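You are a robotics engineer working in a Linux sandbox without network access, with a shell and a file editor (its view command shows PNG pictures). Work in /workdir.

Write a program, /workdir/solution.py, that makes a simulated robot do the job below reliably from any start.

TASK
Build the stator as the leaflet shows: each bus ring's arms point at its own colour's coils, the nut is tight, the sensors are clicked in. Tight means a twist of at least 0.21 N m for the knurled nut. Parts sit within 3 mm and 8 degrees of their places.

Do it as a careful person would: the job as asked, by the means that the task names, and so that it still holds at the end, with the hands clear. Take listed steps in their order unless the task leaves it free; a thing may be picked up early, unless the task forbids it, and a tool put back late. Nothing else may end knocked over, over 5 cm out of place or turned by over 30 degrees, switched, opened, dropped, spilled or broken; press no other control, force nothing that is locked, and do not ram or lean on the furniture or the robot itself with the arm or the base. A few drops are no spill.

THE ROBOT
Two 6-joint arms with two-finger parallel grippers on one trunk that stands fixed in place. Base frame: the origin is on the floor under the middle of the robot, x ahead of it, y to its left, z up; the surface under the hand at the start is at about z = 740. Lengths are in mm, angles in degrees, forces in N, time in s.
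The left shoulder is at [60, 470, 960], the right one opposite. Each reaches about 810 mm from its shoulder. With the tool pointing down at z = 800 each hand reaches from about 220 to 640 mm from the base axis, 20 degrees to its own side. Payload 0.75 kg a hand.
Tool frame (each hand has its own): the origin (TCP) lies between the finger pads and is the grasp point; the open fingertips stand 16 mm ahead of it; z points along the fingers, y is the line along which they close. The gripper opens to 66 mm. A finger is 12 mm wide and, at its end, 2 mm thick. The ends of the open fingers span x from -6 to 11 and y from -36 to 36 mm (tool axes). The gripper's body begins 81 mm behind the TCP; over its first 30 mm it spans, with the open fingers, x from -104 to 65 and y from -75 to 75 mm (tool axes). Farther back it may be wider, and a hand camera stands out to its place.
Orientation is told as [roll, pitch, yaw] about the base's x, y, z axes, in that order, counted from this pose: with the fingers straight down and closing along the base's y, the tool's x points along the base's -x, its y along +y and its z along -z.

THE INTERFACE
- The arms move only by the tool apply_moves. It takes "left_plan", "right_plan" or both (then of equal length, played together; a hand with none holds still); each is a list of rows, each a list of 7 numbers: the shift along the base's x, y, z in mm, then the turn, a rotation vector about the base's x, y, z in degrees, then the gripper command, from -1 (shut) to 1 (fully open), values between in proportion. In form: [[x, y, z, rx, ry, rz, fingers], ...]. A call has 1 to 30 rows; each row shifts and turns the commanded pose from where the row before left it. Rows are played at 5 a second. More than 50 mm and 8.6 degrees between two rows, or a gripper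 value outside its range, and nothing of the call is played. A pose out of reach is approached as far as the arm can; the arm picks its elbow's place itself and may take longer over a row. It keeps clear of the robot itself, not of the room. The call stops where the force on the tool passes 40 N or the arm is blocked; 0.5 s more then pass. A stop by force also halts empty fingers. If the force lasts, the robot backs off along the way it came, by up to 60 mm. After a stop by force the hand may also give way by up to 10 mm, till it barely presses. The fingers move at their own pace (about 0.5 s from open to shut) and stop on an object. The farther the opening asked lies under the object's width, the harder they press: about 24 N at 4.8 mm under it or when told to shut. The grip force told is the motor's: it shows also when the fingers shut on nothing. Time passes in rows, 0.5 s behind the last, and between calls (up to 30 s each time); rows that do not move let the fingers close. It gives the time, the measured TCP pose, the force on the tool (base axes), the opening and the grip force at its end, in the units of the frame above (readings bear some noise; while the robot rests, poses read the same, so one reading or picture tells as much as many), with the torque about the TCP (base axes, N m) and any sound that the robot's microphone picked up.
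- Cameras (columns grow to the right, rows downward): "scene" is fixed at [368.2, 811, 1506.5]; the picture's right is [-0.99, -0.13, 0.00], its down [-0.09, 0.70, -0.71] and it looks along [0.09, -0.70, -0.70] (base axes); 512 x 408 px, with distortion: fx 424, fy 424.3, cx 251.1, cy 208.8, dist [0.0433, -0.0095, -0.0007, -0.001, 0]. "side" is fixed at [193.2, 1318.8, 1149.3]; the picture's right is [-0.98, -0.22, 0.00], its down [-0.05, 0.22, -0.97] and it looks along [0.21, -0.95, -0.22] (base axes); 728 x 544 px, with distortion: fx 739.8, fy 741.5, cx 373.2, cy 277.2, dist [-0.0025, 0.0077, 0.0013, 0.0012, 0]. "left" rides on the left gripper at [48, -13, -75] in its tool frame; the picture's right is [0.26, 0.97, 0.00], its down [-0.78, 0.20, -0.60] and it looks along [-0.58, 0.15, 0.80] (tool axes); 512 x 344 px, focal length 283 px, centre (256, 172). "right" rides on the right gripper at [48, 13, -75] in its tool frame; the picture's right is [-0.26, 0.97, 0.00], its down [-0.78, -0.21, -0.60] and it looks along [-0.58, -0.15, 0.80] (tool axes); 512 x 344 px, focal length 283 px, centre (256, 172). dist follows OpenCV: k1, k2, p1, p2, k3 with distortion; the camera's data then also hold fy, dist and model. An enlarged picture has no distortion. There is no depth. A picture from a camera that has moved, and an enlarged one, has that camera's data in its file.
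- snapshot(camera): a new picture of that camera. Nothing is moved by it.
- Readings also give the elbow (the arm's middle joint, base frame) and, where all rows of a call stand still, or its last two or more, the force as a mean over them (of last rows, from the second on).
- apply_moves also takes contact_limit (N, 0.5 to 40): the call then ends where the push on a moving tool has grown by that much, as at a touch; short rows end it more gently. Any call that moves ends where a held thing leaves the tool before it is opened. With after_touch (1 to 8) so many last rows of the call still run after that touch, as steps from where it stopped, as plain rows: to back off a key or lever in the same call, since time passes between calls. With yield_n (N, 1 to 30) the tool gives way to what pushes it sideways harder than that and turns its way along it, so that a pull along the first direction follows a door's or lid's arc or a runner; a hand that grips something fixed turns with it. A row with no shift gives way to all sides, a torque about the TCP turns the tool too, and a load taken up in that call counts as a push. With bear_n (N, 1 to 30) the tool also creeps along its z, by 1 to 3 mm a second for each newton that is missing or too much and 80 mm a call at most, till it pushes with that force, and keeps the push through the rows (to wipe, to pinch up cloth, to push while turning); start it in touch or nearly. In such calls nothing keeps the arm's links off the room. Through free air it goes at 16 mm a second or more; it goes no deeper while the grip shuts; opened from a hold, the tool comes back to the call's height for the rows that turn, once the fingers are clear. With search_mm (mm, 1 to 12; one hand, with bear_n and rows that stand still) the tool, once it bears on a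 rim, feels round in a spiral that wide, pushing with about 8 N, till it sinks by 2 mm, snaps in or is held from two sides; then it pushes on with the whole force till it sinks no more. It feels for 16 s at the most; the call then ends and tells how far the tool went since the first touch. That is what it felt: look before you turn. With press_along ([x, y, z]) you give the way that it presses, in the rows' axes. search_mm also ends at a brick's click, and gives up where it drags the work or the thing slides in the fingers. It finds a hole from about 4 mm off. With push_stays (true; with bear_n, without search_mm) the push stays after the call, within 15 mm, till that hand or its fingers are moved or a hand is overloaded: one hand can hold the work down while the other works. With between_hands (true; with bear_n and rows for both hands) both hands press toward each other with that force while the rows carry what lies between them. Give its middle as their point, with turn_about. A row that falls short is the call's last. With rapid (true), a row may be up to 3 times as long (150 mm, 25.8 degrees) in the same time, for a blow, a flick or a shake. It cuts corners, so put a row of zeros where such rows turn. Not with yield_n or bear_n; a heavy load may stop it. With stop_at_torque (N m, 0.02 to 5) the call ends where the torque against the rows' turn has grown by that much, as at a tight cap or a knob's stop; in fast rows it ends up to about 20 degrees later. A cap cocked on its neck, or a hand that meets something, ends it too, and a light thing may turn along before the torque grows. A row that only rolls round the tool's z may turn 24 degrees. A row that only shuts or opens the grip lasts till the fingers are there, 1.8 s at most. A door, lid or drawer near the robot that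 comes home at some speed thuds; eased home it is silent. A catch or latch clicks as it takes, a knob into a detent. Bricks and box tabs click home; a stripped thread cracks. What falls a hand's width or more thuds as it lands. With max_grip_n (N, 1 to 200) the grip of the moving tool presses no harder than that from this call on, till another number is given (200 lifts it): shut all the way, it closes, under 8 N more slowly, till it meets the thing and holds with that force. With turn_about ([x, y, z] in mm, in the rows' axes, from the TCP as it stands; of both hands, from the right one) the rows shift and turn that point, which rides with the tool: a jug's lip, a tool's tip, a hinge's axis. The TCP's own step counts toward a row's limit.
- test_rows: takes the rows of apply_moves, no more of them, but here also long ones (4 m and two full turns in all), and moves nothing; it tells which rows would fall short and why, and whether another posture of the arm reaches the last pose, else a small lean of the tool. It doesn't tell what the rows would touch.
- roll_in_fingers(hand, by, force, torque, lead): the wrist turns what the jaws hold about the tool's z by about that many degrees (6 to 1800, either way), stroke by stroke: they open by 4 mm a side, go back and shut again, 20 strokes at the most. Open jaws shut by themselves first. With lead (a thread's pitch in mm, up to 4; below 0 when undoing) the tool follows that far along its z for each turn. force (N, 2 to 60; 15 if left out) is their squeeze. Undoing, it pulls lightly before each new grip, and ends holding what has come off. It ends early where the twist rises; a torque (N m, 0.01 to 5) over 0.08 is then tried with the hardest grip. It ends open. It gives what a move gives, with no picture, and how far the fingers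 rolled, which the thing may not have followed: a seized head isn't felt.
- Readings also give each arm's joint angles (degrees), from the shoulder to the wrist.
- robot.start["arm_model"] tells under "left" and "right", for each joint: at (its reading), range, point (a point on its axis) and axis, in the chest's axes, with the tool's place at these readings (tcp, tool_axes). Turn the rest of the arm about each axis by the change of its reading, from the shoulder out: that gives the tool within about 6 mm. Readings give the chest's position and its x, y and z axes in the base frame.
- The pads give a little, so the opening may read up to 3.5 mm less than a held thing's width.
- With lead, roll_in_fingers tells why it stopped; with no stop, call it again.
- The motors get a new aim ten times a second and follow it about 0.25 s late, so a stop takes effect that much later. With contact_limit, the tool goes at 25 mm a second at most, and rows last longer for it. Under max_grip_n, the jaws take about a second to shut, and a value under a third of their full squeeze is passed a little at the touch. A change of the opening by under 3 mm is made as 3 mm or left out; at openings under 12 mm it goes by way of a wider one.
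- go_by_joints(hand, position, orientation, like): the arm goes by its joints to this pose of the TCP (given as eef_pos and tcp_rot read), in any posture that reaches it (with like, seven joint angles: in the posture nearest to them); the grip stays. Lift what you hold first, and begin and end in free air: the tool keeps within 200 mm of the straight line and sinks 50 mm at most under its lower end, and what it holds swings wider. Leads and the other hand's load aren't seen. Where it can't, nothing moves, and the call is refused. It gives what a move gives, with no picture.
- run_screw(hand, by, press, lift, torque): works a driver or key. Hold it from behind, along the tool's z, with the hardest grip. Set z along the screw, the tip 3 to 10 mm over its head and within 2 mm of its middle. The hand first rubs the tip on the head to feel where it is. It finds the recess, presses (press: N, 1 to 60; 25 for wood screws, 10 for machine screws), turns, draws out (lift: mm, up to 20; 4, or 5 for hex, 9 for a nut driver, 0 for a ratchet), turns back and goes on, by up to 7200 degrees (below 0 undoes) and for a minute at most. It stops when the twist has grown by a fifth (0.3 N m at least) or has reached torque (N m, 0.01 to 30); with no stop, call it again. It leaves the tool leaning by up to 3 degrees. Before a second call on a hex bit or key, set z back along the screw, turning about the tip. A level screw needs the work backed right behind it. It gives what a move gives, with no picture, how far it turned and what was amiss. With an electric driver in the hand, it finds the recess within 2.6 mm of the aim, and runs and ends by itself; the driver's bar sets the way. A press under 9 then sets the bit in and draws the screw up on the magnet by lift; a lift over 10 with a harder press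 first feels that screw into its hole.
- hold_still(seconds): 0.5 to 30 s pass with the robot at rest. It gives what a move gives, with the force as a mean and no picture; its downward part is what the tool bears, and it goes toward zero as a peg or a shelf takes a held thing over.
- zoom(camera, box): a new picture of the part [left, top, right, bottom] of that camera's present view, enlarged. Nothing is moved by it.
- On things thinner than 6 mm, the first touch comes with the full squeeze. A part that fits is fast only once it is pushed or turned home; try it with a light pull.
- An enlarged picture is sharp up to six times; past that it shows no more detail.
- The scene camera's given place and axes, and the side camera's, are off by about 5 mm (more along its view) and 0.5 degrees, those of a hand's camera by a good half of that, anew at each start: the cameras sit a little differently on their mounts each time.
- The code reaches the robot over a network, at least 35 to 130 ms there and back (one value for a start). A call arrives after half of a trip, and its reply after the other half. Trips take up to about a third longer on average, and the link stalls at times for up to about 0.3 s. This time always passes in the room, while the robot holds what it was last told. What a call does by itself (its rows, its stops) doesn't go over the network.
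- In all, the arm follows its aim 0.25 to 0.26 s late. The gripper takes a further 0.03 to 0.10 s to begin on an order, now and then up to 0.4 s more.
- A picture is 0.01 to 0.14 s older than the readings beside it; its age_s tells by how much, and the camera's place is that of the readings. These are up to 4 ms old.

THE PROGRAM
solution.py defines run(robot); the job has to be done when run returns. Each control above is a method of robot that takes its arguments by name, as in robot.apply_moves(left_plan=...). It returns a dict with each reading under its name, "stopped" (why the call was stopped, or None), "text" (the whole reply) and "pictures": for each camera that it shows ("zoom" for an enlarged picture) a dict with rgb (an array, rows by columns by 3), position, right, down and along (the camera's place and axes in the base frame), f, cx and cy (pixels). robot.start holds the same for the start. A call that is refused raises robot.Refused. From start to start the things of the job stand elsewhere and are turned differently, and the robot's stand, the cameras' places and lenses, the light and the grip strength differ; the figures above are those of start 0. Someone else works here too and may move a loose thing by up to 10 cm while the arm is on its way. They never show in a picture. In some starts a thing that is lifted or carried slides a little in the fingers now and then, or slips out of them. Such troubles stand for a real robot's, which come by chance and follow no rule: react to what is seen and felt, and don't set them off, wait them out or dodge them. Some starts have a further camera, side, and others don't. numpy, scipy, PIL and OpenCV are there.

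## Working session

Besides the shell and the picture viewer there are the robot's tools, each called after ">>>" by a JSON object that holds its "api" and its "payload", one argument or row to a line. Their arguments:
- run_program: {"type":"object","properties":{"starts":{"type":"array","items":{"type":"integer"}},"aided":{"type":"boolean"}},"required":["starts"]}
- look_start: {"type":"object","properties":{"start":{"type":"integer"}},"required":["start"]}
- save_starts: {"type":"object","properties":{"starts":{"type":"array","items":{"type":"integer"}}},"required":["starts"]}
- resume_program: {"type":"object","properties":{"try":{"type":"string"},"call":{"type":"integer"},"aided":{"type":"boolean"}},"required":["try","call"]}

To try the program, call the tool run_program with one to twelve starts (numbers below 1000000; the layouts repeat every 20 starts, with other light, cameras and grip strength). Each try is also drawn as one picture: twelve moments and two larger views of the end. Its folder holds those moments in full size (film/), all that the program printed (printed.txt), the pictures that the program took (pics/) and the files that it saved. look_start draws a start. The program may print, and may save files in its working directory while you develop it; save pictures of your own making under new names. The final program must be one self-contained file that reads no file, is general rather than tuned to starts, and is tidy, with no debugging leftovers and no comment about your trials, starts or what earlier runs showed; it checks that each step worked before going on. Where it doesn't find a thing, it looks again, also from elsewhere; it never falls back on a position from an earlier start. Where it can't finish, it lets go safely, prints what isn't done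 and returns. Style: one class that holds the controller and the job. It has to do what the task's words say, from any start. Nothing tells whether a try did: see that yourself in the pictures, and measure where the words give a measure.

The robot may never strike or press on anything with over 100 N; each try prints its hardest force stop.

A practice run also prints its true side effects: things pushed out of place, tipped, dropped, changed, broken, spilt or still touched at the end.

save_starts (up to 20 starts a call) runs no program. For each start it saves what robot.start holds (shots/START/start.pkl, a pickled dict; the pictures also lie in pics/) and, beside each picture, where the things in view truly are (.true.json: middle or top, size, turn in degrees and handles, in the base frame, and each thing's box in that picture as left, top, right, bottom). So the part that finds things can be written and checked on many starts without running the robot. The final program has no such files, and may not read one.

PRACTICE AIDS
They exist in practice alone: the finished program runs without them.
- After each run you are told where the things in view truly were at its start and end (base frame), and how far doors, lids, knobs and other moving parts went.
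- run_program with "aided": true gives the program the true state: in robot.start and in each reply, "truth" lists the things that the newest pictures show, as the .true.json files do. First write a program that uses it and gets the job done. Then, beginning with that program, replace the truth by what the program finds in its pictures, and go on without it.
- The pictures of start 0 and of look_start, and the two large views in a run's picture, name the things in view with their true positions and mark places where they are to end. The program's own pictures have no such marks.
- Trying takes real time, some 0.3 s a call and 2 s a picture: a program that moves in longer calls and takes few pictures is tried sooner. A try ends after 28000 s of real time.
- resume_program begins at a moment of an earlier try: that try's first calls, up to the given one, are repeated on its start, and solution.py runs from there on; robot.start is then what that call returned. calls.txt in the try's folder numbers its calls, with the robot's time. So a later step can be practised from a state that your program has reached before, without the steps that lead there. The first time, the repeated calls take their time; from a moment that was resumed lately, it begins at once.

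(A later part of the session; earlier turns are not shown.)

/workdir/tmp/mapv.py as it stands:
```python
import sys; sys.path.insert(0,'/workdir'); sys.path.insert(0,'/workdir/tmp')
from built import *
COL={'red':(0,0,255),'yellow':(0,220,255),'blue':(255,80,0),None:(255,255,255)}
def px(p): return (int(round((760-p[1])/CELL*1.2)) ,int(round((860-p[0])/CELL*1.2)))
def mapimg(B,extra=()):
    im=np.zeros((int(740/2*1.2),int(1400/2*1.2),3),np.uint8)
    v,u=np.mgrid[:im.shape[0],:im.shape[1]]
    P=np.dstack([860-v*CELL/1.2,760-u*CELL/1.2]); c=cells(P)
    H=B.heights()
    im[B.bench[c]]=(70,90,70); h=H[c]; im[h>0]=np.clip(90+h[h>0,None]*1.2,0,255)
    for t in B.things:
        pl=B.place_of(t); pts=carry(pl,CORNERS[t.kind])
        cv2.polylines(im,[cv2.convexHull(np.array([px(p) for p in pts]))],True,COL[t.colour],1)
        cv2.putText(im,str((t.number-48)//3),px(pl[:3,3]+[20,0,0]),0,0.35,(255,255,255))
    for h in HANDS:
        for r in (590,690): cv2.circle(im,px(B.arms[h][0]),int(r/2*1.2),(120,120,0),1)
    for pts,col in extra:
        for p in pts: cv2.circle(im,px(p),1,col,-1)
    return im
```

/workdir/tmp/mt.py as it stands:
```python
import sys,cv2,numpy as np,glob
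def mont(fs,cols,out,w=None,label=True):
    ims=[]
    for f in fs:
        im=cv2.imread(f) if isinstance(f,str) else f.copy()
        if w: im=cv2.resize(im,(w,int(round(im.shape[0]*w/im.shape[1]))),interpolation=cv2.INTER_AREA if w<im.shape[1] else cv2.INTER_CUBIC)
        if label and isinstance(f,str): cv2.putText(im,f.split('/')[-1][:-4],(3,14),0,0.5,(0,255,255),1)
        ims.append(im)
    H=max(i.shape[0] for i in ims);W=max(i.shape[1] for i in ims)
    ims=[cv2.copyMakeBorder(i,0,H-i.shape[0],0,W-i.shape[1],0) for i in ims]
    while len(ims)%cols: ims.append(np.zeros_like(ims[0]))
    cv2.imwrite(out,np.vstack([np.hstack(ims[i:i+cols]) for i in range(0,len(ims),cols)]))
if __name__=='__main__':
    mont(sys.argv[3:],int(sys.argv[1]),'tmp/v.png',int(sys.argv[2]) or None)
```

```bash
cd /workdir; cat dev/arm.py dev/plan.py dev/devmain.py
```

```text
from models import *  # dev

HANDS = ("left", "right")
JOINT_AXES = np.eye(3)[[2, 1, 1, 2, 1, 2]]
JOINT_LOW, JOINT_HIGH = np.array([-120, -60, 18, -110, 12, -170]), np.array([120, 79, 150, 110, 122, 170])
STRETCHED, LEAD_LIMIT = 32.0, np.array([0.3, 1.1, 1.0, 0.5, 0.9, 0.6])
JOINT_STIFFNESS = np.array([1.4, 5.0, 4.0, 0.8, 0.8, 0.3])


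def arm_geometry(model, chest):
    """The shoulder's place, and the length of the link behind each joint."""
    points = np.array([model["point"][k] for k in (1, 3, 5)] + [model["tcp"]])
    upper, fore, hand = np.linalg.norm(np.diff(points, axis=0), axis=1)
    return points[0] + chest, (0, upper, fore, 0, 0, hand)


def joint_frames(arm, joints):
    """The pose of each joint, then that of the tool."""
    frame, frames = pose(arm[0]), []
    for axis, angle, length in zip(JOINT_AXES, joints, arm[1]):
        frames.append(frame @ pose(turn=axis * angle))
        frame = frames[-1] @ pose((0, 0, length))
    return frames + [frame]


def forward(arm, joints):
    return joint_frames(arm, joints)[-1]


def inverse(arm, tool):
    """The elbow-up joint angles for tool poses; out of reach, those of the stretched arm."""
    _, upper, fore, _, _, hand = arm[1]
    x, y, z = np.moveaxis(tool[..., :3, 3] - hand * tool[..., :3, 2] - arm[0], -1, 0)
    elbow = np.arccos(np.clip((x * x + y * y + z * z - upper ** 2 - fore ** 2) / (2 * upper * fore), -1, 1))
    shoulder = np.arctan2(np.hypot(x, y), z) - np.arctan2(fore * np.sin(elbow), upper + fore * np.cos(elbow))
    base, lean = np.arctan2(y, x), shoulder + elbow
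    ahead, left, up = np.moveaxis(tool[..., :3, :3], (-2, -1), (0, 1))
    out, side = np.cos(base) * ahead + np.sin(base) * left, np.cos(base) * left - np.sin(base) * ahead
    across, along = np.cos(lean) * out - np.sin(lean) * up, np.sin(lean) * out + np.cos(lean) * up
    wrist = [np.arctan2(side[2], across[2]), np.arccos(np.clip(along[2], -1, 1)), np.arctan2(along[1], -along[0])]
    return np.degrees(np.stack([base, shoulder, elbow, *wrist], -1))


def trailing(arm, joints):
    """By how much the joints' aims must lead them against sag and friction: turning back, and turning on."""
    load = np.linalg.norm((joint_frames(arm, joints)[4][:3, 3] - arm[0])[:2]) / 500 - 1
    sag = np.array([0, -1.3 - 1.7 * load, -0.15, 0, -0.1, 0])
    friction = np.array([0.14, 0.88 + 0.9 * load, 0.38, 0.14, 0.16, 0.2])
    return np.array([sag - friction, sag + friction])


def bending(arm, joints, force):
    """By how much the joints' aims must lead them for the tool to push with a force."""
    *frames, tool = joint_frames(arm, joints)
    torques = [frame[:3, :3] @ axis @ np.cross(tool[:3, 3] - frame[:3, 3], force) for frame, axis in zip(frames, JOINT_AXES)]
    return np.array(torques) / 1000 / JOINT_STIFFNESS


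def limit_margins(joints):
    return np.minimum(joints - JOINT_LOW, JOINT_HIGH - joints)


def tool_pose(position, yaw, pitch=0.0):
    """Fingers down at this yaw; a positive pitch leans them away from the camera's side."""
    return pose(position, rot((0, 0, yaw)) @ rot((0, -pitch, 0)) @ DOWN)


def row_between(start, end):
    return np.r_[end[:3, 3] - start[:3, 3], rotvec(end[:3, :3] @ start[:3, :3].T)]
from see import *  # dev

PARK = {"left": (330, 520, 980), "right": (330, -520, 980)}
HARD_MARGIN, SOFT_MARGIN = np.array([3, 0.8, 3, 5, 3, 4]), np.array([10, 6, 14, 25, 15, 15])
PLATFORM = np.float32(135 * (MAP_POINTS[..., 0] < 182))
STROKE, THREAD, TIGHT = 158.0, 8.5, 0.31
LOOK_BACK = pose((0, 0, -45))
RADII = {kind: np.hypot(*corners[:, :2].T).max() for kind, corners in CORNERS.items()} | {"sensor": 19.0}
SPOTS = MAP_POINTS[::10, ::10]
DETOUR = 1.6
CARRY_STEP, BOWS = 22.0, np.vstack([np.zeros(2), ngon(40, 8), ngon(85, 8)])
STATOR_CIRCLES = np.array([[0, 0, 92], [103, -35, 35], [103, 35, 35]])


def coil_seats(*angles):
    return [flat(0, 0, DISC_TOP, angle) @ pose((COIL_RADIUS, 0, 0)) for angle in angles]


STEPS = [("coil", "red", coil_seats(-15, 15, 165, 195)),
         ("coil", "yellow", coil_seats(45, 75, 225, 255)),
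         ("coil", "blue", coil_seats(105, 135, 285, 315)),
         ("ring", "red", [flat(0, 0, BOSS_TOP, 0)]),
         ("ring", "yellow", [flat(0, 0, BOSS_TOP + 9, 60)]),
         ("ring", "blue", [flat(0, 0, BOSS_TOP + 18, 120)]),
         ("washer", None, [flat(0, 0, BOSS_TOP + 27)]),
         ("nut", None, [flat(0, 0, BOSS_TOP + 35)]),
         ("sensor", None, [flat(SOCKET_RADIUS, k * SOCKET_PITCH, SOCKET_FLOOR, 0) for k in (-1, 0, 1)])]
NEEDED = {("stator", None): 1} | {(kind, colour): len(seats) for kind, colour, seats in STEPS}
ENTRIES = {"coil": TOOTH_TOP, "ring": HEX_TOP, "washer": STUD_TOP, "nut": STUD_TOP, "sensor": SOCKET_TOP}


def headings(*angles):
    return [rot((0, 0, angle))[:, 0] for angle in angles]


def askew(*angles):
    """Lines across a lying sensor that are so far off square."""
    return [line for angle in angles for line in (rot((angle, 0, 0))[:, 1], rot((0, angle, 0))[:, 0])]


# Ways to pinch a part: its point between the pads, the lines to close along, its width, how far the tips may
# pass that point, and how much worse than the best way this is. A rough pinch only serves to fetch a part nearer.
ROUGH = 1.5
PINCHES = {
    "coil": [((0, 0, 12), headings(0), 42, 3, 0.0), ((0, 0, 12), headings(90), 44, 1, 0.6),
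             ((0, 0, 12), [(0, 0, 1)], 24, 6, 0.3)],
    "ring": [((0, 0, 4.5), headings(90), 52, 3, 0.0), ((0, 0, 4.5), headings(48, 69, 111, 132), 52, 3, 0.2)],
    "washer": [((0, 0, 4), headings(*range(0, 180, 30)), 48, 2.5, 0.0)],
    "nut": [((0, 0, 9.5), headings(*range(0, 180, 30)), 32, 5, 0.0)],
    "sensor": [((0, 0, 27), headings(90), 15.8, 4, 0.0), ((0, 0, 27), headings(0), 11.4, 4, 0.1),
               ((0, 0, 17), [(0, 0, 1)], 33.9, 4, 0.4), ((0, 0, 17), askew(-18, 18), 26, 4, ROUGH),
               ((0, 0, 17), askew(-72, -36, 36, 72), 37, 4, ROUGH + 0.5), ((0, 0, 4), askew(0), 14, 2, ROUGH)],
}
NARROWEST = {kind: 0.68 * min(pinch[2] for pinch in pinches) for kind, pinches in PINCHES.items()}


def grasps_of(kind):
    """Fingertip poses in a part's frame that suit one of its rests, with room to spare and for cramped places."""
    grasps = []
    for (spare, floor, extra), rest, pinch in product(((14, 1.5, 0), (8, 4.5, 0.9)), RESTS[kind], PINCHES[kind]):
        middle, lines, width, depth, cost = pinch
        up, height, rough = rest[2, :3], carry(rest, middle)[2], cost >= ROUGH
        slant = 0.1 if rough else 0.35
        for line, flip, tilt in product(np.array(lines, float), (1, -1), range(-50, 51, 10)):
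            if abs(line @ up) < slant and not (rough and rest is UPRIGHT):
                along = rot(flip * line * tilt) @ unit(line * (line @ up) - up)
                axes = np.c_[np.cross(flip * line, along), flip * line, along]
                lowest = 5.2 * abs(axes[:, 0] @ up) + (width + spare) / 2 * abs(line @ up)
                beyond = min(depth, (height - floor - lowest) / -(along @ up))
                aside = TIP[0, 3] if kind == "nut" else 0
                grasps.append(SimpleNamespace(
                    pose=pose(middle, axes) @ pose((aside, 0, beyond)), width=width, opening=min(width + spare, 66),
                    cost=cost + extra, slant=slant, rough=rough, plain=not (rough or extra),
                    final=along[2] < -0.9999 and cost < 0.3))
    return grasps


GRASPS = {kind: grasps_of(kind) for kind in PINCHES}
BODY = np.array([*product(np.linspace(-107, 62, 9), np.linspace(-75, 75, 7), [-99]),
                 *product([-138, -60, 62], np.linspace(-60, 60, 5), [-129, -170]),
                 *product([35, 62], [-30, 0, 30], [-86]), *product([-45, 45], [-45, 0, 45], [-215])])


def finger_points(opening):
    return np.array([[x, side * (opening / 2 + y), -back]
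                     for back in (0, 6, 13, 21, 30, 41, 55, 75) for side in (-1, 1)
                     for x in (-5.2 - 0.15 * back, 0, 5.2 + 0.22 * back) for y in (0, 0.9 + 0.39 * back)])


def grown(image, by):
    size = 2 * int(round(by / CELL)) + 1
    return cv2.dilate(image.astype(np.float32), cv2.getStructuringElement(cv2.MORPH_ELLIPSE, (size, size)))


def raise_heights(heights, kind, place):
    """Enters a thing into a map of heights over the bench."""
    corners = carry(place, CORNERS[kind])
    window = tuple(slice(index.min(), index.max() + 1) for index in cells(corners))
    for planes in moved(place, SHAPES[kind])[1]:
        rise = np.where(np.abs(planes[:, 2]) < 1e-6, 1e-6, planes[:, 2])
        limits = (planes[:, 3] + 0.5 - MAP_POINTS[window] @ planes[:, :2].T) / rise
        top, bottom = limits[..., rise > 0].min(-1), limits[..., rise < 0].max(-1)
        heights[window] = np.maximum(heights[window], np.where(top > bottom, top - TABLE, 0))


def clearance(heights, tips, points):
    """For each fingertip pose, how far these points of the hand stay above the height map."""
    result = np.empty(len(tips))
    for k in range(0, len(tips), 2000):
        spots = points @ tips[k:k + 2000, :3, :3].transpose(0, 2, 1) + tips[k:k + 2000, None, :3, 3]
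        result[k:k + 2000] = (spots[..., 2] - TABLE - heights[cells(spots)]).min(1)
    return result


def low_way(tips, bow, heights, open_mat, points, margin):
    """Bends a straight way sideways and lays it low over what is there. Gives the risk of a fall on it, and its poses."""
    tips, share = tips.copy(), np.linspace(0, 1, len(tips))[:, None]
    tips[:, :2, 3] += 4 * share * (1 - share) * bow
    tips[1:-1, 2, 3] = tips[[0, -1], 2, 3].min()
    needed = tips[:, 2, 3] + np.maximum(margin - clearance(heights, tips, points), 0)
    steps = np.r_[0, np.linalg.norm(np.diff(tips[:, :2, 3], axis=0), axis=1)]
    apart = np.abs(np.subtract.outer(np.cumsum(steps), np.cumsum(steps)))
    tips[:, 2, 3] = (needed - 1.2 * np.maximum(apart - CARRY_STEP, 0)).max(1)
    return steps @ (((tips[:, 2, 3] - TABLE) / 40) ** 2 + np.where(open_mat[cells(tips[:, :3, 3])], 1, 7)), tips


def evenly(tips, joints):
    """The joint angles along a way, taken at an even pace."""
    rows = np.array([row_between(a, b) for a, b in zip(tips, tips[1:])]).reshape(-1, 2, 3)
    progress = np.r_[0, np.cumsum((np.linalg.norm(rows, axis=2) / [CARRY_STEP, 7.5]).max(1))]
    marks = np.linspace(0, progress[-1], int(progress[-1]) + 2)[1:]
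    return list(np.array([np.interp(marks, progress, angles) for angles in joints.T]).T)


def cheapest(hops):
    return min(hops, key=lambda hop: hop.cost)


def to_segments(points, start, shifts):
    """The distance of each point from each straight way that begins at start."""
    away = points[:, None] - start
    share = ((away * shifts).sum(-1) / np.maximum((shifts ** 2).sum(-1), 1e-9)).clip(0, 1)
    return np.linalg.norm(away - share[..., None] * shifts, axis=-1)
import pickle, time, traceback
np.set_printoptions(precision=1, suppress=True, linewidth=200)


def name(t):
    return f"{t.colour or ''} {t.kind}#{(t.number - 48) // 3}".strip()


class Dev(StatorBuilder):
    pics = 0
    calls = 2
    def picture(self, hand):
        view = super().picture(hand)
        self.pics += 1
        view["n"] = self.pics
        return view

    def note(self, what, *a):
        L = self.__dict__.setdefault("log", [])
        t = "%6.1f" % self.reply["clock"]
        if what == "view":
            v = a[0]
            L.append(dict(what=what, n=v["n"], hand=v["hand"], camera=self.camera(v), opening=v["opening"], mount=self.mounts[v["hand"]], mat=self.mats[v["hand"]],
                          things=[(x.kind, x.colour, self.place_of(x), x in v["seen"], x.seat is not None, x is self.held) for x in self.things]))
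            print(t, "  view", v["n"], v["hand"], "tip", self.tip(v["hand"], v["joints"])[:3, 3], "seen", len(v["seen"]), "missing", self.missing())
        elif what == "move":
            L.append(dict(what=what, t=self.reply["clock"], hand=a[0], miss=a[1], seen=a[2], run=a[3], lead=a[4], learn=a[5], rows=a[6], q=self.joints[a[0]], force=self.reply[a[0] + "_ft_force"], torque=self.reply[a[0] + "_torque"], command=inverse(self.arms[a[0]], self.command[a[0]])))
        elif what == "sight":
            v, x, fit, change, chi = a
            L.append(dict(what=what, n=v["n"], kind=x.kind, number=x.number, match=fit["match"], count=fit["count"], change=change, chi=chi, range=np.linalg.norm(fit["pose"][:3, 3])))
            if np.linalg.norm(fit["pose"][:3, 3]) < (230 if x.kind == "stator" else 165):
                print(t, "    sight", v["n"], name(x), "%.2f" % fit["match"], fit["count"], change, "%.0f" % chi)
        elif what == "discover":
            v, spot, found = a
            if max(f[1] for f in found) > 0.3 or found[-1][4] is None:
                print(t, "    discover", v["n"], spot[:2].round(), *["%s %s %.2f%s" % (f[0], f[2], f[1], "" if f[4] is not None else " tumbled %s up %s" % (f[3][:3, 3].round(), f[3][2, :3])) for f in found])
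        elif what in ("grip", "seated"):
            print(t, "   ", what, a[0]["n"], name(a[1]), "%.2f" % a[2]["match"], a[2]["count"], a[3], *["%.2f" % x for x in a[4:]])
        elif what == "stator":
            print(t, "    stator", a[0]["n"], "%.2f" % a[1]["match"], a[2])
        elif what == "pocket":
            print(t, "    pocket", a[0]["n"], a[1], "%.2f" % a[2], {k: round(float(x), 2) for k, x in a[3].items() if x > 0.05})
        elif what == "mount":
            print(t, "    mount", a[0], [(round(m, 2), s.round(1).tolist()) for m, s in a[1]])
        elif what == "hop":
            h = a[0]; tip = self.place_of(h.thing) @ GRASPS[h.thing.kind][h.index].pose
            print(t, "HOP", name(h.thing), self.place_of(h.thing)[:3, 3].round(), h.hand, "cost %.2f" % h.cost, "grasp", h.index, GRASPS[h.thing.kind][h.index].width, GRASPS[h.thing.kind][h.index].opening, "tilt %.0f" % np.degrees(np.arccos(-tip[2, 2].clip(-1, 1))),
                  "->", ("seat", h.seat[0][:3, 3].round()) if h.seat else None if h.place is None else (h.place[:3, 3].round(), "up %.1f" % h.place[2, 2]))
        else:
            print(t, "  " + what.upper() if what == "trouble" else "    " + what, *[name(x) if isinstance(x, SimpleNamespace) else [name(y) for y in x] if what == "way" and isinstance(x, list) else round(x, 1) if isinstance(x, float) else x for x in a])

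    def take(self, reply):
        super().take(reply)
        extra = {k: v for k, v in reply.items() if v and not k.startswith(("left", "right", "chest", "text", "pictures", "clock", "stopped", "stops so", "arm_model", "truth"))}
        if extra:
            print("%6.1f" % reply["clock"], "  EXTRA", str(extra)[:200])

    def advance(self, *a):
        keep = {k: v for k, v in self.__dict__.items() if k not in ("robot", "reply", "log", "moments") + MAPS}
        self.moments[self.robot.calls] = pickle.dumps(keep)
        print("%6.1f" % self.reply["clock"], "call", self.robot.calls)
        if self.robot.calls > STOP_AT:
            raise SystemExit
        return super().advance(*a)

    def survey(self):
        if not RESUME:
            return super().survey()

    def dump(self):
        steps = [seat for *_, seats in STEPS for seat in seats]
        pickle.dump(dict(log=self.log, moments=self.moments, maps={k: getattr(self, k).astype(np.float16 if "votes" in k else getattr(self, k).dtype) for k in MAPS}), open("log.pkl", "wb"))


MAPS = ("mat_votes", "pale_votes", "bench", "backdrop")
RESUME = None
STOP_AT = 99999


class Counting:
    def __init__(self, robot):
        self.inner, self.calls = robot, 0

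    def __getattr__(self, name):
        thing = getattr(self.inner, name)
        if name in ("start", "Refused"):
            return thing
        def call(**options):
            self.calls += 1
            return thing(**options)
        return call


def revive(folder, call):
    D = pickle.load(open("/workdir/runs/" + folder + "/log.pkl", "rb"))
    B = Dev.__new__(Dev)
    B.sounds, B.refuted, B.chance = "", [], np.random.default_rng(0)
    B.__dict__.update(pickle.loads(D["moments"][call]))
    B.__dict__.update({k: v.astype(float) if "votes" in k else v for k, v in D["maps"].items()})
    seats = [seat for *_, seats in STEPS for seat in seats]
    for thing in B.things:
        for k, v in dict(tumbled=False, match=0.7, drives=0, doubtful=False).items():
            thing.__dict__.setdefault(k, v)
        if np.ndim(thing.failures) and len(thing.failures) != len(GRASPS[thing.kind]):
            thing.failures = 0.0
        if thing.seat is not None:
            thing.seat = next((seat for seat in seats if np.allclose(seat, thing.seat)), thing.seat)
        if np.allclose(thing.rest, POCKET):
            thing.rest = POCKET
    return B


def run(robot):
    import sys, io
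    real, sys.stdout = sys.stdout, io.StringIO()
    try:
        go(robot)
    finally:
        text, sys.stdout = sys.stdout.getvalue(), real
        open("out.txt", "w").write(text)
        lines = text.split("\n")
        print("\n".join([l[:110] for l in lines if "TROUBLE" in l][:4] + [l[:200] for l in lines[-6:] if not l[:6].strip()[:1].isdigit()]))


def go(robot):
    if RESUME:
        B = revive(*RESUME)
        B.robot = Counting(robot)
        B.robot.calls = RESUME[1]
        B.take(robot.start)
    else:
        B = Dev(Counting(robot))
    B.log, B.moments = [], {}
    try:
        B.build()
    except SystemExit:
        pass
    except BaseException:
        print(traceback.format_exc())
    finally:
        B.dump()
    print("END seated", sum(t.seat is not None for t in B.things), "pics", B.pics, "cpu %.0f" % time.process_time())
```

```bash
cd /workdir; cat dev/cls_move.py dev/cls_plan.py
```

```text
    # ---- Moving

    def leads(self, hand, joints):
        return trailing(self.arms[hand], joints) + self.lead[hand]

    def holding_aim(self, hand):
        """The aims that keep the joints where they are."""
        return self.joints[hand] + self.leads(hand, self.joints[hand]).mean(0)

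    def go_to(self, hand, aim):
        """Sets the joints' aims outright, so that the commanded pose is known exactly."""
        target = forward(self.arms[hand], aim)
        turn = Rotation.from_matrix(target[:3, :3] @ DOWN).as_euler("xyz", degrees=True)
        try:
            self.take(self.robot.go_by_joints(hand=hand, position=target[:3, 3].tolist(), orientation=turn.tolist(),
                                              like=self.reply[hand + "_joint angles"]))
        except self.robot.Refused as refusal:
            self.note("refused", refusal)  # log
            self.command[hand], self.aim[hand] = self.read[hand], self.joints[hand]
        else:
            self.command[hand], self.aim[hand] = target, aim

    def play(self, hand, rows, **options):
        """Plays rows. A stop resets the commanded poses of both hands, so they are set anew before Trouble is raised."""
        for k in range(0, len(rows), 30):
            try:
                self.take(self.robot.apply_moves(**{hand + "_plan": rows[k:k + 30]}, **options))
                stop = self.reply["stopped"] or (self.lost_hold() and "the part has left the fingers")
            except self.robot.Refused as refusal:
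                stop = str(refusal)
            if stop:
                for each in (hand, HANDS[hand == "left"]):
                    self.go_to(each, self.holding_aim(each))
                raise Trouble(stop)

    def lost_hold(self):
        return self.held is not None and self.reply[self.held.hand + "_opening"] < 0.8 * NARROWEST[self.held.kind]

    def line(self, hand, start, end, step):
        """Joint angles that take the fingertips straight from one posture to another, easing out."""
        shares = np.linspace(0, 1, 9)
        tips = [self.tip(hand, start + share * (end - start)) for share in shares]
        turn = 8 * max(np.linalg.norm(row_between(a, b)[3:]) for a, b in zip(tips, tips[1:]))
        first, shift = tips[0][:3, 3], tips[-1][:3, 3] - tips[0][:3, 3]
        steps = np.ones(int(np.ceil(max(np.linalg.norm(shift) / step, turn / 7.5) + 0.6)))
        steps[-1] = 0.35
        path = []
        for share in np.cumsum(steps) / steps.sum():
            blend = start + share * (end - start)
            joints = self.joints_for(hand, pose(first + share * shift, self.tip(hand, blend)[:3, :3]))
            path.append(joints if limit_margins(joints).min() > 0 and np.abs(joints - blend).max() < 60 else blend)
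        return path

    def rows_to(self, hand, aim, force=(0, 0, 0)):
        self.aim[hand] = aim
        aim = aim + bending(self.arms[hand], aim, force)
        target = forward(self.arms[hand], aim.clip(JOINT_LOW - 4, JOINT_HIGH + 1))
        row, self.command[hand] = row_between(self.command[hand], target), target
        parts = int(np.ceil(max(np.linalg.norm(row[:3]) / 49.5, np.linalg.norm(row[3:]) / 8.5, 0.5)))
        return [[*map(float, row / parts), self.opening[hand] / 33 - 1]] * parts

    def follow(self, hand, path, force=(0, 0, 0)):
        """Plays a path of joint angles, leading each joint against sag and friction. Gives each joint's last step."""
        reached, run, rows = self.joints[hand], np.zeros(6), []
        for joints in path:
            change, (back, on) = joints - reached, self.leads(hand, joints)
            moving = np.abs(change) > 0.03
            run, reached = np.where(moving, change, run), np.where(moving, joints, reached)
            rows += self.rows_to(hand, np.where(moving, joints + np.where(change > 0, on, back), self.aim[hand]), force)
        self.play(hand, rows)
        return run

    def move(self, hand, *goals, via=(), step=44.0, learn=np.inf, force=(0, 0, 0)):
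        """Takes the fingertips through these poses, pushing with a force, and gives the miss as a shift and a turn.

        The joints' leads learn from the miss; one over learn counts as a touch instead."""
        path = [self.joints[hand], *via]
        for goal in goals:
            path += self.line(hand, path[-1], self.joints_for(hand, goal).clip(JOINT_LOW, JOINT_HIGH), step)
        run = self.follow(hand, path[1:], force)
        miss = row_between(goals[-1], self.tip(hand))
        self.note("move", hand, miss, self.aim[hand] - self.joints[hand], run, self.leads(hand, path[-1]), learn, len(path) - 1)  # log
        if np.linalg.norm(miss[:3]) < learn:
            lag = (path[-1] - self.joints[hand]).clip(-1, 1) * (run != 0) * (np.abs(run) < 2.5)
            lag[1:3] *= 1.0 if path[-1][2] > STRETCHED else 0.3
            self.lead[hand] = (self.lead[hand] + lag * np.where([run < 0, run > 0], 0.45, 0.2)).clip(-LEAD_LIMIT, LEAD_LIMIT)
        return miss

    def settle(self, hand, goal, within, tries):
        """Moves to a pose and corrects until the readings agree with it, asking less with each try."""
        for bound in within * (1 + 0.3 * np.arange(tries)):
            miss = self.move(hand, goal, step=15.0, learn=9.0)
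            if np.linalg.norm(miss[:2]) < bound and abs(miss[2]) < max(bound, 1.5) and np.abs(miss[3:]).max() < 1.2 * bound:
                break
        return miss

    def relax(self, hand):
        """Stops pushing, where the hand is."""
        self.play(hand, self.rows_to(hand, self.holding_aim(hand)))

    def roll(self, hand, angle, step, **options):
        """Turns the last joint alone to an angle."""
        by = angle - self.aim[hand][5]
        count = int(np.ceil(abs(by) / step + 1e-6))
        row = [0.0, 0.0, 0.0, *map(float, self.command[hand][:3, 2] * by / count), self.opening[hand] / 33 - 1]
        self.command[hand], self.aim[hand] = self.command[hand] @ flat(0, 0, 0, by), np.r_[self.aim[hand][:5], angle]
        self.play(hand, [row] * count, **options)

    def fingers(self, hand, opening):
        """Opens or shuts the fingers. A brief touch on the way, which reads as a lost hold, doesn't stop them."""
        self.opening[hand] = float(np.clip(opening, 0, 66))
        rows = [[0.0] * 6 + [self.opening[hand] / 33 - 1]]
        try:
            self.play(hand, rows)
        except Trouble:
            self.play(hand, rows)
        return self.reply[hand + "_opening"]

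    def travel(self, hand, goal, margin=12.0):
        """Goes to a pose, no higher over the things between than it has to. The other arm makes room first."""
        other = HANDS[hand == "left"]
        if not self.parked[other]:
            self.park(other)
        self.parked[hand] = False
        self.cross(hand, goal, margin)

    def cross(self, hand, goal, margin):
        start, heights = self.tip(hand), grown(self.heights(), 14)
        path = [self.joints[hand]] + self.line(hand, self.joints[hand], self.joints_for(hand, goal), 8.0)
        tips = np.array([self.tip(hand, joints) for joints in path])
        points = np.vstack([BODY, finger_points(self.opening[hand])])
        if self.held:
            points = np.vstack([points, carry(self.held.grip, CORNERS[self.held.kind])])
            open_mat = (grown(~self.bench, 40) == 0) & (heights < 27)
            ways = [low_way(tips, bow, heights, open_mat, points, margin) for bow in BOWS]
            for _, way in sorted(ways, key=lambda one: one[0]):
                joints = self.joints_for(hand, way)
                if limit_margins(joints).min() > 0.5 and np.abs(joints - path).max() < 60:
                    rise = self.line(hand, path[0], joints[0], CARRY_STEP) if way[0, 2, 3] > start[2, 3] + 1 else []
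                    return self.move(hand, goal, via=rise + evenly(way, joints), step=CARRY_STEP)
        lacking = margin - clearance(heights, tips[1:], points)
        height = (tips[1:, 2, 3] + lacking)[lacking > 0].max(initial=0)
        over = [raised(end, height - end[2, 3]) for end in (start, goal) if height > end[2, 3]]
        self.move(hand, *over, goal, step=CARRY_STEP if self.held else 44.0)

    def park(self, hand):
        self.parked[hand] = True
        self.cross(hand, tool_pose(PARK[hand], 0), 25.0)
    # ---- Planning

    def loose(self, kind=None, colour=None):
        return [thing for thing in self.things if thing.seat is None and thing.kind in ENTRIES
                and (kind is None or (thing.kind, thing.colour) == (kind, colour))]

    def heights(self, *without):
        heights = np.maximum(self.backdrop, PLATFORM)
        for thing in self.things:
            if thing is not self.held and thing not in without:
                raise_heights(heights, thing.kind, self.place_of(thing))
        return heights

    def strain(self, hand, tips):
        """How near to its limits an arm comes for these poses; infinite beyond them."""
        margins = limit_margins(self.joints_for(hand, tips))
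        cost = (np.maximum(1 - margins / SOFT_MARGIN, 0) ** 2).sum(-1)
        return np.where((margins < HARD_MARGIN).any(-1), np.inf, cost)

    def grasp_costs(self, grasps, places, heights):
        """How awkward each grasp is for each hand at each place, as [hand, place, grasp]."""
        fine, coarse = grown(heights, 4), grown(heights, 14)
        costs = np.full((2, len(places), len(grasps)), np.inf, np.float32)
        for index, grasp in enumerate(grasps):
            ups = places[:, 2, :3] @ grasp.pose[:3, :3]
            at = np.flatnonzero((ups[:, 2] < -0.45) & (np.abs(ups[:, 1]) < grasp.slant))
            if len(at):
                tips = places[at] @ grasp.pose
                strains = np.array([np.maximum(self.strain(hand, tips), self.strain(hand, tips @ LOOK_BACK)) for hand in HANDS])
                reached = np.isfinite(strains).any(0)
                at, strains, tips = at[reached], strains[:, reached], tips[reached]
                fingers = finger_points(grasp.opening)
                body = np.minimum(clearance(coarse, tips, BODY), clearance(coarse, tips @ LOOK_BACK, BODY))
                cost = grasp.cost + 1.5 * (1 + tips[:, 2, 2]) + 0.5 * (clearance(coarse, tips, fingers) < 0)
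                brush = np.maximum(0.3 - clearance(fine, tips, fingers), 0)
                cost += np.maximum(20 - body, 0) / 40 + np.minimum(4 * brush, 2) + brush / 2
                costs[:, at, index] = np.where((body > 4) & (brush < 3.5), cost + strains, np.inf)
        return costs

    def seat_options(self, thing, seat):
        period = max(PERIODS[thing.kind], 30)
        return [seat @ flat(0, 0, 0, yaw) for yaw in range(0, 360, period)]

    def seat_costs(self, thing, seats):
        """How awkward it is for the left hand to bring a part to each seat with each grasp, as [seat, grasp]."""
        grasps, places = GRASPS[thing.kind], self.place_of(self.stator) @ np.array(seats)
        costs, coarse = np.full((len(seats), len(grasps)), np.inf), grown(np.maximum(self.backdrop, PLATFORM), 14)
        for index, grasp in enumerate(grasps):
            if grasp.final:
                tips = places @ grasp.pose
                costs[:, index] = np.maximum(self.strain("left", tips), self.strain("left", raised(tips, 60)))
                costs[clearance(coarse, tips, BODY) < 4, index] = np.inf
                if thing.kind == "nut":
                    costs[:, index] += np.abs(self.joints_for("left", tips)[:, 5]) / 200
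        return costs

    def free_places(self, thing, heights):
        """Poses in which a part may be put down near its place or between the arms, and how cramped they are."""
        free = self.bench & (heights < 1)
        room = CELL * cv2.distanceTransform(free.astype(np.uint8), cv2.DIST_L2, 5)[::10, ::10] - RADII[thing.kind]
        away = np.linalg.norm(SPOTS - self.place_of(thing)[:2, 3], axis=2)
        sparse = np.indices(away.shape).sum(0) % 2 == 0
        usable = (room > 10) & ((self.ranges(SPOTS).max(0) < 690) | (sparse & (away < 260))) & (away > 15)
        rests = RESTS[thing.kind][:1 if self.place_of(thing)[2, 2] > 0.9 else 3]
        turned = [flat(0, 0, 0, yaw) @ rest for rest in rests
                  for yaw in range(0, max(PERIODS[thing.kind], 30) if rest[2, 2] > 0.9 else 360, 30)]
        places = np.array([pose((x, y, TABLE)) for x, y in SPOTS[usable]]).reshape(-1, 1, 4, 4) @ np.array(turned)
        cramped = np.maximum(35 - room[usable], 0) / 40 + away[usable] / 1500 + np.maximum(np.abs(SPOTS[usable, 0] - 460) - 150, 0) / 100
        return places.reshape(-1, 4, 4), np.repeat(cramped, len(turned))

    def route(self, thing, seats=None, keep_out=None, direct=False):
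        """The first hop on the cheapest way of a part to one of these seats, or else to a handier place.

        A part that the left hand can't take upright as it lies gets there by way of places on the bench."""
        grasps, heights = GRASPS[thing.kind], self.heights(thing)
        now = self.grasp_costs(grasps, self.place_of(thing)[None], heights)[:, 0] + thing.failures
        finish = np.full(now.shape, np.inf)
        hop = SimpleNamespace(cost=np.inf, thing=thing, hand="left", index=0, place=None, seat=None)
        if seats:
            options = [(seat, option) for seat in seats for option in self.seat_options(thing, seat)]
            at_seats = self.seat_costs(thing, [option for _, option in options])
            finish[0], hop.index = at_seats.min(0), np.argmin(now[0] + at_seats.min(0))
            hop.cost, hop.seat = now[0, hop.index] + finish[0, hop.index], options[np.argmin(at_seats[:, hop.index])]
        else:
            finish[0] = [0 if grasp.final else np.inf for grasp in grasps]
        places, cramped = self.free_places(thing, heights)
        if direct or hop.cost < DETOUR or not len(places) or not np.isfinite(now).any():
            return hop
        plain = np.array([grasp.plain for grasp in grasps])
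        useful = np.union1d(np.flatnonzero(plain), np.argsort(np.where(plain, np.inf, now.min(0)))[:16])
        costs, onward = self.grasp_costs([grasps[index] for index in useful], places, heights), finish[:, useful]
        for _ in range(4):
            ready = 1 + cramped + np.minimum((costs + onward[:, None]).min((0, 2)), np.inf if seats else 9)
            via = costs + ready[:, None]
            onward = np.minimum(onward, via.min(1))
        if keep_out is not None:
            via[:, grown(keep_out, RADII[thing.kind] + 10)[cells(places[:, :3, 3])] > 0] = np.inf
        totals = now[:, useful] + via.min(1)
        if totals.min() < hop.cost:
            side, best = np.unravel_index(np.argmin(totals), totals.shape)
            hop.cost, hop.hand, hop.index = totals.min(), HANDS[side], useful[best]
            hop.seat, hop.place = None, places[np.argmin(via[side, :, best])]
        return hop

    def shared_ground(self, spots, spare=0.0):
        """Which of these spots both hands can work on."""
        left, right = self.ranges(spots) - spare
        return (left < 580) & (right < 650) & (spots[..., 0] > BENCH_EDGE + 60 - spare)

    def stator_circles(self):
        return [(carry(self.place_of(self.stator), (x, y, 0))[:2], radius) for x, y, radius in STATOR_CIRCLES]

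    def overreach(self, shifts):
        """Were the stator shifted so: by how much a seat would lie out of easy reach, or room to hand parts over lack."""
        shoulder, (_, upper, fore, *_) = self.arms["left"]
        seats = carry(self.place_of(self.stator), [seat[:3, 3] for *_, seats in STEPS for seat in seats])
        beyond = np.linalg.norm(seats[:, None, :2] + shifts - shoulder[:2], axis=2).max(0) - 0.965 * (upper + fore)
        shared = SPOTS[self.shared_ground(SPOTS)][:, None]
        room = np.min([np.linalg.norm(shared - middle - shifts, axis=2) - radius for middle, radius in self.stator_circles()], 0)
        return np.maximum(beyond, 48 - room.max(0))

    def stator_way(self):
        """The handiest pull that brings the stator into reach, the parts in its way, and the ground it sweeps."""
        taken = [yaw_of(thing.seat) for thing in self.things if thing.kind == "coil" and thing.seat is not None]
        teeth = [angle for angle in range(15, 360, 30) if all(abs(wrap(angle - other)) > 40 for other in taken)]
        if not teeth:
            raise Trouble("the stator stands out of reach")
        pulls = np.array([*product(teeth, range(20, 400, 10))])
        shifts = pulls[:, 1:] * np.array(headings(*pulls[:, 0] + yaw_of(self.place_of(self.stator))))[:, :2]
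        beyond = self.overreach(shifts)
        pulls, shifts = (one[beyond <= max(-12, beyond.min())] for one in (pulls, shifts))
        circles = self.stator_circles()
        things = [thing for thing in self.things if thing.seat is None and thing is not self.stator]
        middles = np.array([self.place_of(thing)[:2, 3] for thing in things]).reshape(-1, 2)
        gaps = np.min([to_segments(middles, middle, shifts) - radius for middle, radius in circles], 0)
        hits = gaps - np.array([RADII[thing.kind] for thing in things]).reshape(-1, 1) < 8
        room = CELL * cv2.distanceTransform(self.bench.astype(np.uint8), cv2.DIST_L2, 5)
        overhang = np.max([radius - room[cells(middle + shifts)] for middle, radius in circles], 0).clip(0)
        weights = np.array([100 if thing.kind in ENTRIES else 5000 for thing in things])
        best = np.argmin(np.linalg.norm(shifts, axis=1) + weights @ hits + 20 * overhang - 0.3 * shifts[:, 1])
        swept = np.any([to_segments(MAP_POINTS.reshape(-1, 2), middle, shifts[[best]]) < radius + 5
                        for middle, radius in circles], 0)
        return pulls[best], [thing for thing, hit in zip(things, hits[:, best]) if hit], swept.reshape(MAP_SIZE)
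```

```bash
cd /workdir; grep -n "red ring" runs/029_start51/out.txt | head -30; cat tmp/tum.py | head -60; cat tmp/pv.py; cat tmp/ed.py; cat tmp/g4.py
```

```text
339: 644.6 HOP red ring#3 [555. 311. 740.] left cost 0.00 grasp 5 52 66 tilt 0 -> ('seat', array([ 0.,  0., 43.]))
340: 653.5     sight 72 red ring#3 0.59 227 [ 0.7  0.3  0.3 -0.  -0.7 -0.2] 3
342: 658.5     shut left red ring#3 52 50.8 [ 0.3  1.2  0.5 -0.2 -0.1  0.3]
343: 668.1     grip 73 red ring#3 0.52 282 [-0.2  0.1  0.5 -0.4  0.1 -0.4]
346: 670.9     grip 74 red ring#3 0.55 280 [ 0.1  0.  -0.1  0.1 -0.2  0.7]
349: 672.3     aligned red ring#3 [-0.3 -0.1  0.2  0.3  0.1  0. ]
355: 679.6     seated 75 red ring#3 0.56 244 [-0.2  0.4  0.2  0.1 -0.3 -1.8] 0.79
from mapv import *
import glob,json,time
from mt import mont
def picfile(run,n):
    return sorted((f for f in glob.glob(f'runs/{run}/pics/*.png') if not f.split('/')[-1].startswith('000')),key=lambda f:int(f.split('/')[-1].split('_')[0]))[n-1]
def getview(run,n,D=None):
    D=D or pickle.load(open(f'runs/{run}/log.pkl','rb'))
    e=[e for e in D['log'] if e['what']=='view' and e['n']==n][0]
    B=revive(run,min(D['moments']))
    f=picfile(run,n); j=json.load(open(f[:-3]+'json')); j['rgb']=np.ascontiguousarray(cv2.imread(f)[...,::-1]); v=make_view(j)
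    v.update(hand=e['hand'],opening=e['opening'],seen=[],n=n,joints=B.joints[e['hand']])
    for hull in finger_hulls(v['opening']): v['free'][silhouette(v,carry(inv(e['mount']),hull),4)]=0
    v['paint']=paint(v,e['mat']); B.camera=lambda view,errors=None:e['camera']; B.reply={'clock':0}
    B.things=[];B.held=None
    for k,c,p,seen,seat,held in e['things']:
        if held: continue
        t=B.add_thing(k,c,p,None)
        if k=='stator': B.stator=t
        if seat: t.seat=inv(B.place_of(B.stator))@p
    return B,v
def show(B,v,kind,places,k=4,half=55):
    cam=B.camera(v); c=project(v,carry(inv(cam)@places[0],MIDDLES[kind]))
    half=int(np.clip(42*v['f']/np.linalg.norm(places[0][:3,3]-cam[:3,3]),20,120)); k=150/half
    M=np.array([[k,0,150-k*c[0]],[0,k,150-k*c[1]]]); im=cv2.warpAffine(np.clip(v['rgb'][...,::-1]*1.3,0,255).astype(np.uint8),M,(300,300),flags=cv2.INTER_CUBIC)
    for pl in places:
        fr=inv(cam)@pl; p,a=edge_points(v,SHAPES[kind],fr,spacing=1.5)
        for u in project(v,carry(fr,p)): cv2.circle(im,tuple(np.round(M@np.r_[u,1]).astype(int).tolist()),0,(0,255,0),-1)
    return im
if __name__=='__main__':
    ims=[]
    for run,n,kind,spot in [('024_start38',48,'coil',(396,609)),('024_start38',50,'coil',(394,608)),('024_start38',109,'coil',(396,611)),('024_start38',110,'coil',(398,617)),
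                       ('024_start33',101,'sensor',(550,-184)),('024_start33',102,'sensor',(548,-183)),('024_start33',101,'sensor',(561,-53)),('024_start33',90,'sensor',(637,-112))]:
        B,v=getview(run,n); spot=np.r_[spot,750.]
        t0=time.time(); a=B.best_pose(v,kind,spot,RESTS[kind]); b=B.tumbled_pose(v,kind,spot)
        print(run,n,'usual %.2f tumbled %.2f'%(a[0],b[0]),b[1],carry(b[2],MIDDLES[kind]),'up',b[2][2,:3].round(2).tolist(),'low %.1f'%(carry(b[2],CORNERS[kind])[:,2].min()-TABLE),'%.1fs'%(time.time()-t0))
        ims.append(show(B,v,kind,[b[2]]))
    mont(ims,4,'tmp/v.png')
import sys
from tum import *
# pv.py cols run:n run:n ...
mont([picfile(a.split(':')[0],int(a.split(':')[1])) for a in sys.argv[2:]],int(sys.argv[1]),'tmp/v.png')
def sub(f,old,new,count=1):
    p='/workdir/dev/'+f+'.py'; s=open(p).read()
    assert s.count(old)>=1,(f,old)
    assert count!=1 or s.count(old)==1,(f,old,s.count(old))
    open(p,'w').write(s.replace(old,new))
def between(f,start,end,new):
    p='/workdir/dev/'+f+'.py'; s=open(p).read()
    assert s.count(start)==1,(f,start,s.count(start))
    i=s.index(start); j=s.index(end,i) if end else len(s)
    open(p,'w').write(s[:i]+new+s[j:])
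from tum import *
run='029_start47'; D=pickle.load(open(f'runs/{run}/log.pkl','rb')); ims=[]
for n in (5,6,7,97,98,100,101,110):
    B,v=getview(run,n,D); cam=B.camera(v)
    c=project(v,carry(inv(cam),[570,-225,750])); half=int(np.clip(100*v['f']/np.linalg.norm(np.array([570,-225,750])-cam[:3,3]),20,200)); k=190/half
    M=np.array([[k,0,190-k*c[0]],[0,k,190-k*c[1]]]); im=cv2.warpAffine(np.clip(v['rgb'][...,::-1]*1.6,0,255).astype(np.uint8),M,(380,380),flags=cv2.INTER_CUBIC)
    for t in B.things:
        if t.kind in('holder','sensor'):
            fr=inv(cam)@B.place_of(t); p,a=edge_points(v,SHAPES[t.kind],fr,spacing=2)
            for u in project(v,carry(fr,p)): cv2.circle(im,tuple(np.round(M@np.r_[u,1]).astype(int).tolist()),0,(0,255,0) if t.kind=='holder' else (0,0,255),-1)
    cv2.putText(im,str(n),(5,15),0,0.5,(0,255,255)); ims.append(im)
mont(ims,4,'tmp/v.png')
```

```bash
cd /workdir; grep -n "discover" runs/029_start51/out.txt | head -40; grep -n "HOP\|TROUBLE" runs/029_start47/out.txt | tail -30
```

```text
4:  26.2     discover 1 [307. 304.] coil red 0.82 ring red 0.24
5:  26.2     discover 1 [361. 209.] coil yellow 0.76 ring yellow 0.14 nut yellow 0.22
6:  26.2     discover 1 [588. 194.] coil blue 0.31
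8:  26.2     discover 2 [551. 309.] coil red 0.18 ring red 0.63
9:  26.2     discover 2 [474. 187.] coil red 0.91 ring red 0.10
10:  26.2     discover 2 [449. 268.] coil yellow 0.88 ring yellow 0.03 nut yellow -0.10
11:  26.2     discover 2 [448. 523.] coil blue 0.83 ring blue 0.25
12:  26.2     discover 2 [421. 407.] coil blue 0.83 ring blue 0.06
13:  26.2     discover 2 [587. 208.] coil blue 0.22 ring blue 0.85
15:  26.2     discover 3 [451. 269.] coil yellow 0.69
16:  26.2     discover 3 [ 489. -186.] coil red 0.80 ring red 0.26
17:  26.2     discover 3 [318. -77.] coil yellow 0.87 ring yellow 0.12 nut yellow 0.21
18:  26.2     discover 3 [ 375. -156.] coil yellow 0.78 ring yellow 0.18 nut yellow -0.02
19:  26.2     discover 3 [ 468. -103.] coil blue 0.81 ring blue 0.13
20:  26.2     discover 3 [623. -98.] washer pale 0.84
22:  26.2     discover 4 [657. 417.] coil yellow 0.13 ring yellow 0.84
24:  26.2     discover 5 [ 428. -267.] coil red 0.80 ring red 0.05
25:  26.2     discover 5 [ 619. -224.] coil yellow 0.27 ring yellow -0.03 nut yellow 0.85
26:  26.2     discover 5 [ 548. -289.] holder dark 0.83
29:  26.2     discover 5 [ 517. -400.] sensor dark 0.73
30:  26.2     discover 5 [ 605. -287.] sensor dark 0.73
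31:  26.2     discover 5 [ 667. -278.] sensor dark 0.66
45:  58.7     discover 12 [ 350. -343.] coil blue 0.18 coil blue 0.30 tumbled [ 345. -334.  755.] up [ 0.6 -0.3  0.8]
46:  58.7     discover 12 [239. -14.] holder dark 0.34
49:  71.8     discover 14 [ 353. -341.] coil blue 0.79
58:  88.7     discover 16 [452. 269.] coil yellow 0.62
86: 145.2     discover 22 [452. 269.] coil yellow 0.66
106: 177.2     discover 26 [423. 400.] coil blue 0.60
111: 186.7     discover 27 [461. -95.] coil blue 0.68
118: 195.9     discover 28 [461. -95.] coil blue 0.64
127: 220.2     discover 30 [ 369. -150.] coil yellow 0.62
133: 234.4     discover 31 [ 369. -151.] coil yellow 0.62
152: 273.7     discover 35 [ 370. -151.] coil yellow 0.62
173: 309.4     discover 39 [452. 270.] coil yellow 0.62
190: 339.7     discover 42 [445. 510.] coil blue 0.71
191: 339.7     discover 42 [446. 275.] coil yellow 0.74 ring yellow 0.05 nut yellow -0.09
284: 517.2     discover 61 [462. -94.] coil blue 0.68
424: 815.6     discover 91 [ 688. -273.] sensor dark 0.34
387: 723.3 HOP washer#15 [341. -38. 740.] left cost 0.00 grasp 16 48 62 tilt 0 -> ('seat', array([ 0.,  0., 70.]))
405: 751.1 HOP nut#4 [616. -54. 740.] right cost 3.33 grasp 111 32 46 tilt 40 -> (array([580., -80., 740.]), 'up 1.0')
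413: 773.8 HOP nut#4 [582. -78. 740.] right cost 1.50 grasp 91 32 46 tilt 20 -> (array([340., -20., 740.]), 'up 1.0')
422: 793.0 HOP nut#4 [340. -21. 740.] left cost 0.05 grasp 5 32 46 tilt 0 -> ('seat', array([ 0.,  0., 78.]))
499: 983.2 HOP sensor#23 [ 560. -225.  743.] right cost 1.20 grasp 5 15.8 29.8 tilt 0 -> (array([340., -40., 740.]), 'up 1.0')
509:1007.0 HOP sensor#24 [ 249. -116.  745.] right cost 4.03 grasp 84 33.9 47.9 tilt 20 -> (array([ 303., -120.,  745.]), 'up 0.0')
520:1035.5 HOP sensor#26 [ 560. -224.  743.] right cost 1.20 grasp 16 15.8 29.8 tilt 0 -> (array([340., -40., 740.]), 'up 1.0')
535:1061.8 HOP sensor#29 [ 560. -224.  743.] right cost 1.19 grasp 16 15.8 29.8 tilt 0 -> (array([340., -40., 740.]), 'up 1.0')
545:1079.5 HOP sensor#31 [ 560. -224.  743.] right cost 1.19 grasp 16 15.8 29.8 tilt 0 -> (array([340., -40., 740.]), 'up 1.0')
562:1098.6 HOP sensor#35 [ 581. -211.  745.] right cost 3.25 grasp 48 15.8 29.8 tilt 10 -> (array([ 535., -148.,  745.]), 'up 0.0')
581:1133.0 HOP sensor#33 [ 560. -224.  743.] right cost 1.19 grasp 5 15.8 29.8 tilt 0 -> (array([340., -40., 740.]), 'up 1.0')
592:1151.0 HOP sensor#39 [ 560. -224.  743.] right cost 1.19 grasp 16 15.8 29.8 tilt 0 -> (array([340., -40., 740.]), 'up 1.0')
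601:1169.8 HOP sensor#40 [ 560. -224.  743.] right cost 1.19 grasp 5 15.8 29.8 tilt 0 -> (array([340., -40., 740.]), 'up 1.0')
610:1194.7 HOP sensor#41 [ 560. -224.  743.] right cost 1.19 grasp 5 15.8 29.8 tilt 0 -> (array([340., -40., 740.]), 'up 1.0')
619:1217.3 HOP sensor#42 [ 560. -224.  743.] right cost 1.19 grasp 5 15.8 29.8 tilt 0 -> (array([340., -40., 740.]), 'up 1.0')
628:1239.6 HOP sensor#43 [ 560. -224.  743.] right cost 1.19 grasp 5 15.8 29.8 tilt 0 -> (array([340., -40., 740.]), 'up 1.0')
637:1264.5 HOP sensor#44 [ 560. -224.  743.] right cost 1.19 grasp 16 15.8 29.8 tilt 0 -> (array([340., -40., 740.]), 'up 1.0')
646:1282.1 HOP sensor#45 [ 560. -224.  743.] right cost 1.19 grasp 5 15.8 29.8 tilt 0 -> (array([340., -40., 740.]), 'up 1.0')
655:1308.7 HOP sensor#46 [ 560. -224.  743.] right cost 1.19 grasp 5 15.8 29.8 tilt 0 -> (array([340., -40., 740.]), 'up 1.0')
664:1332.6 HOP sensor#47 [ 560. -224.  743.] right cost 1.19 grasp 16 15.8 29.8 tilt 0 -> (array([340., -40., 740.]), 'up 1.0')
673:1350.6 HOP sensor#48 [ 560. -224.  743.] right cost 1.19 grasp 5 15.8 29.8 tilt 0 -> (array([340., -40., 740.]), 'up 1.0')
682:1372.7 HOP sensor#49 [ 559. -224.  743.] right cost 1.19 grasp 16 15.8 29.8 tilt 0 -> (array([340., -40., 740.]), 'up 1.0')
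692:1389.8 HOP sensor#50 [ 560. -224.  743.] right cost 1.19 grasp 5 15.8 29.8 tilt 0 -> (array([340., -40., 740.]), 'up 1.0')
701:1416.6 HOP sensor#51 [ 560. -224.  743.] right cost 1.19 grasp 16 15.8 29.8 tilt 0 -> (array([340., -40., 740.]), 'up 1.0')
710:1436.4 HOP sensor#52 [ 560. -225.  743.] right cost 1.19 grasp 16 15.8 29.8 tilt 0 -> (array([340., -40., 740.]), 'up 1.0')
719:1453.3 HOP sensor#53 [ 560. -224.  743.] right cost 1.19 grasp 16 15.8 29.8 tilt 0 -> (array([340., -40., 740.]), 'up 1.0')
728:1470.2 HOP sensor#54 [ 559. -224.  743.] right cost 1.19 grasp 5 15.8 29.8 tilt 0 -> (array([340., -40., 740.]), 'up 1.0')
737:1490.8 HOP sensor#55 [ 560. -224.  743.] right cost 1.19 grasp 5 15.8 29.8 tilt 0 -> (array([340., -40., 740.]), 'up 1.0')
746:1513.9 HOP sensor#56 [ 560. -224.  743.] right cost 1.19 grasp 16 15.8 29.8 tilt 0 -> (array([340., -40., 740.]), 'up 1.0')
755:1528.7 HOP sensor#57 [ 560. -224.  743.] right cost 1.19 grasp 16 15.8 29.8 tilt 0 -> (array([340., -40., 740.]), 'up 1.0')
```

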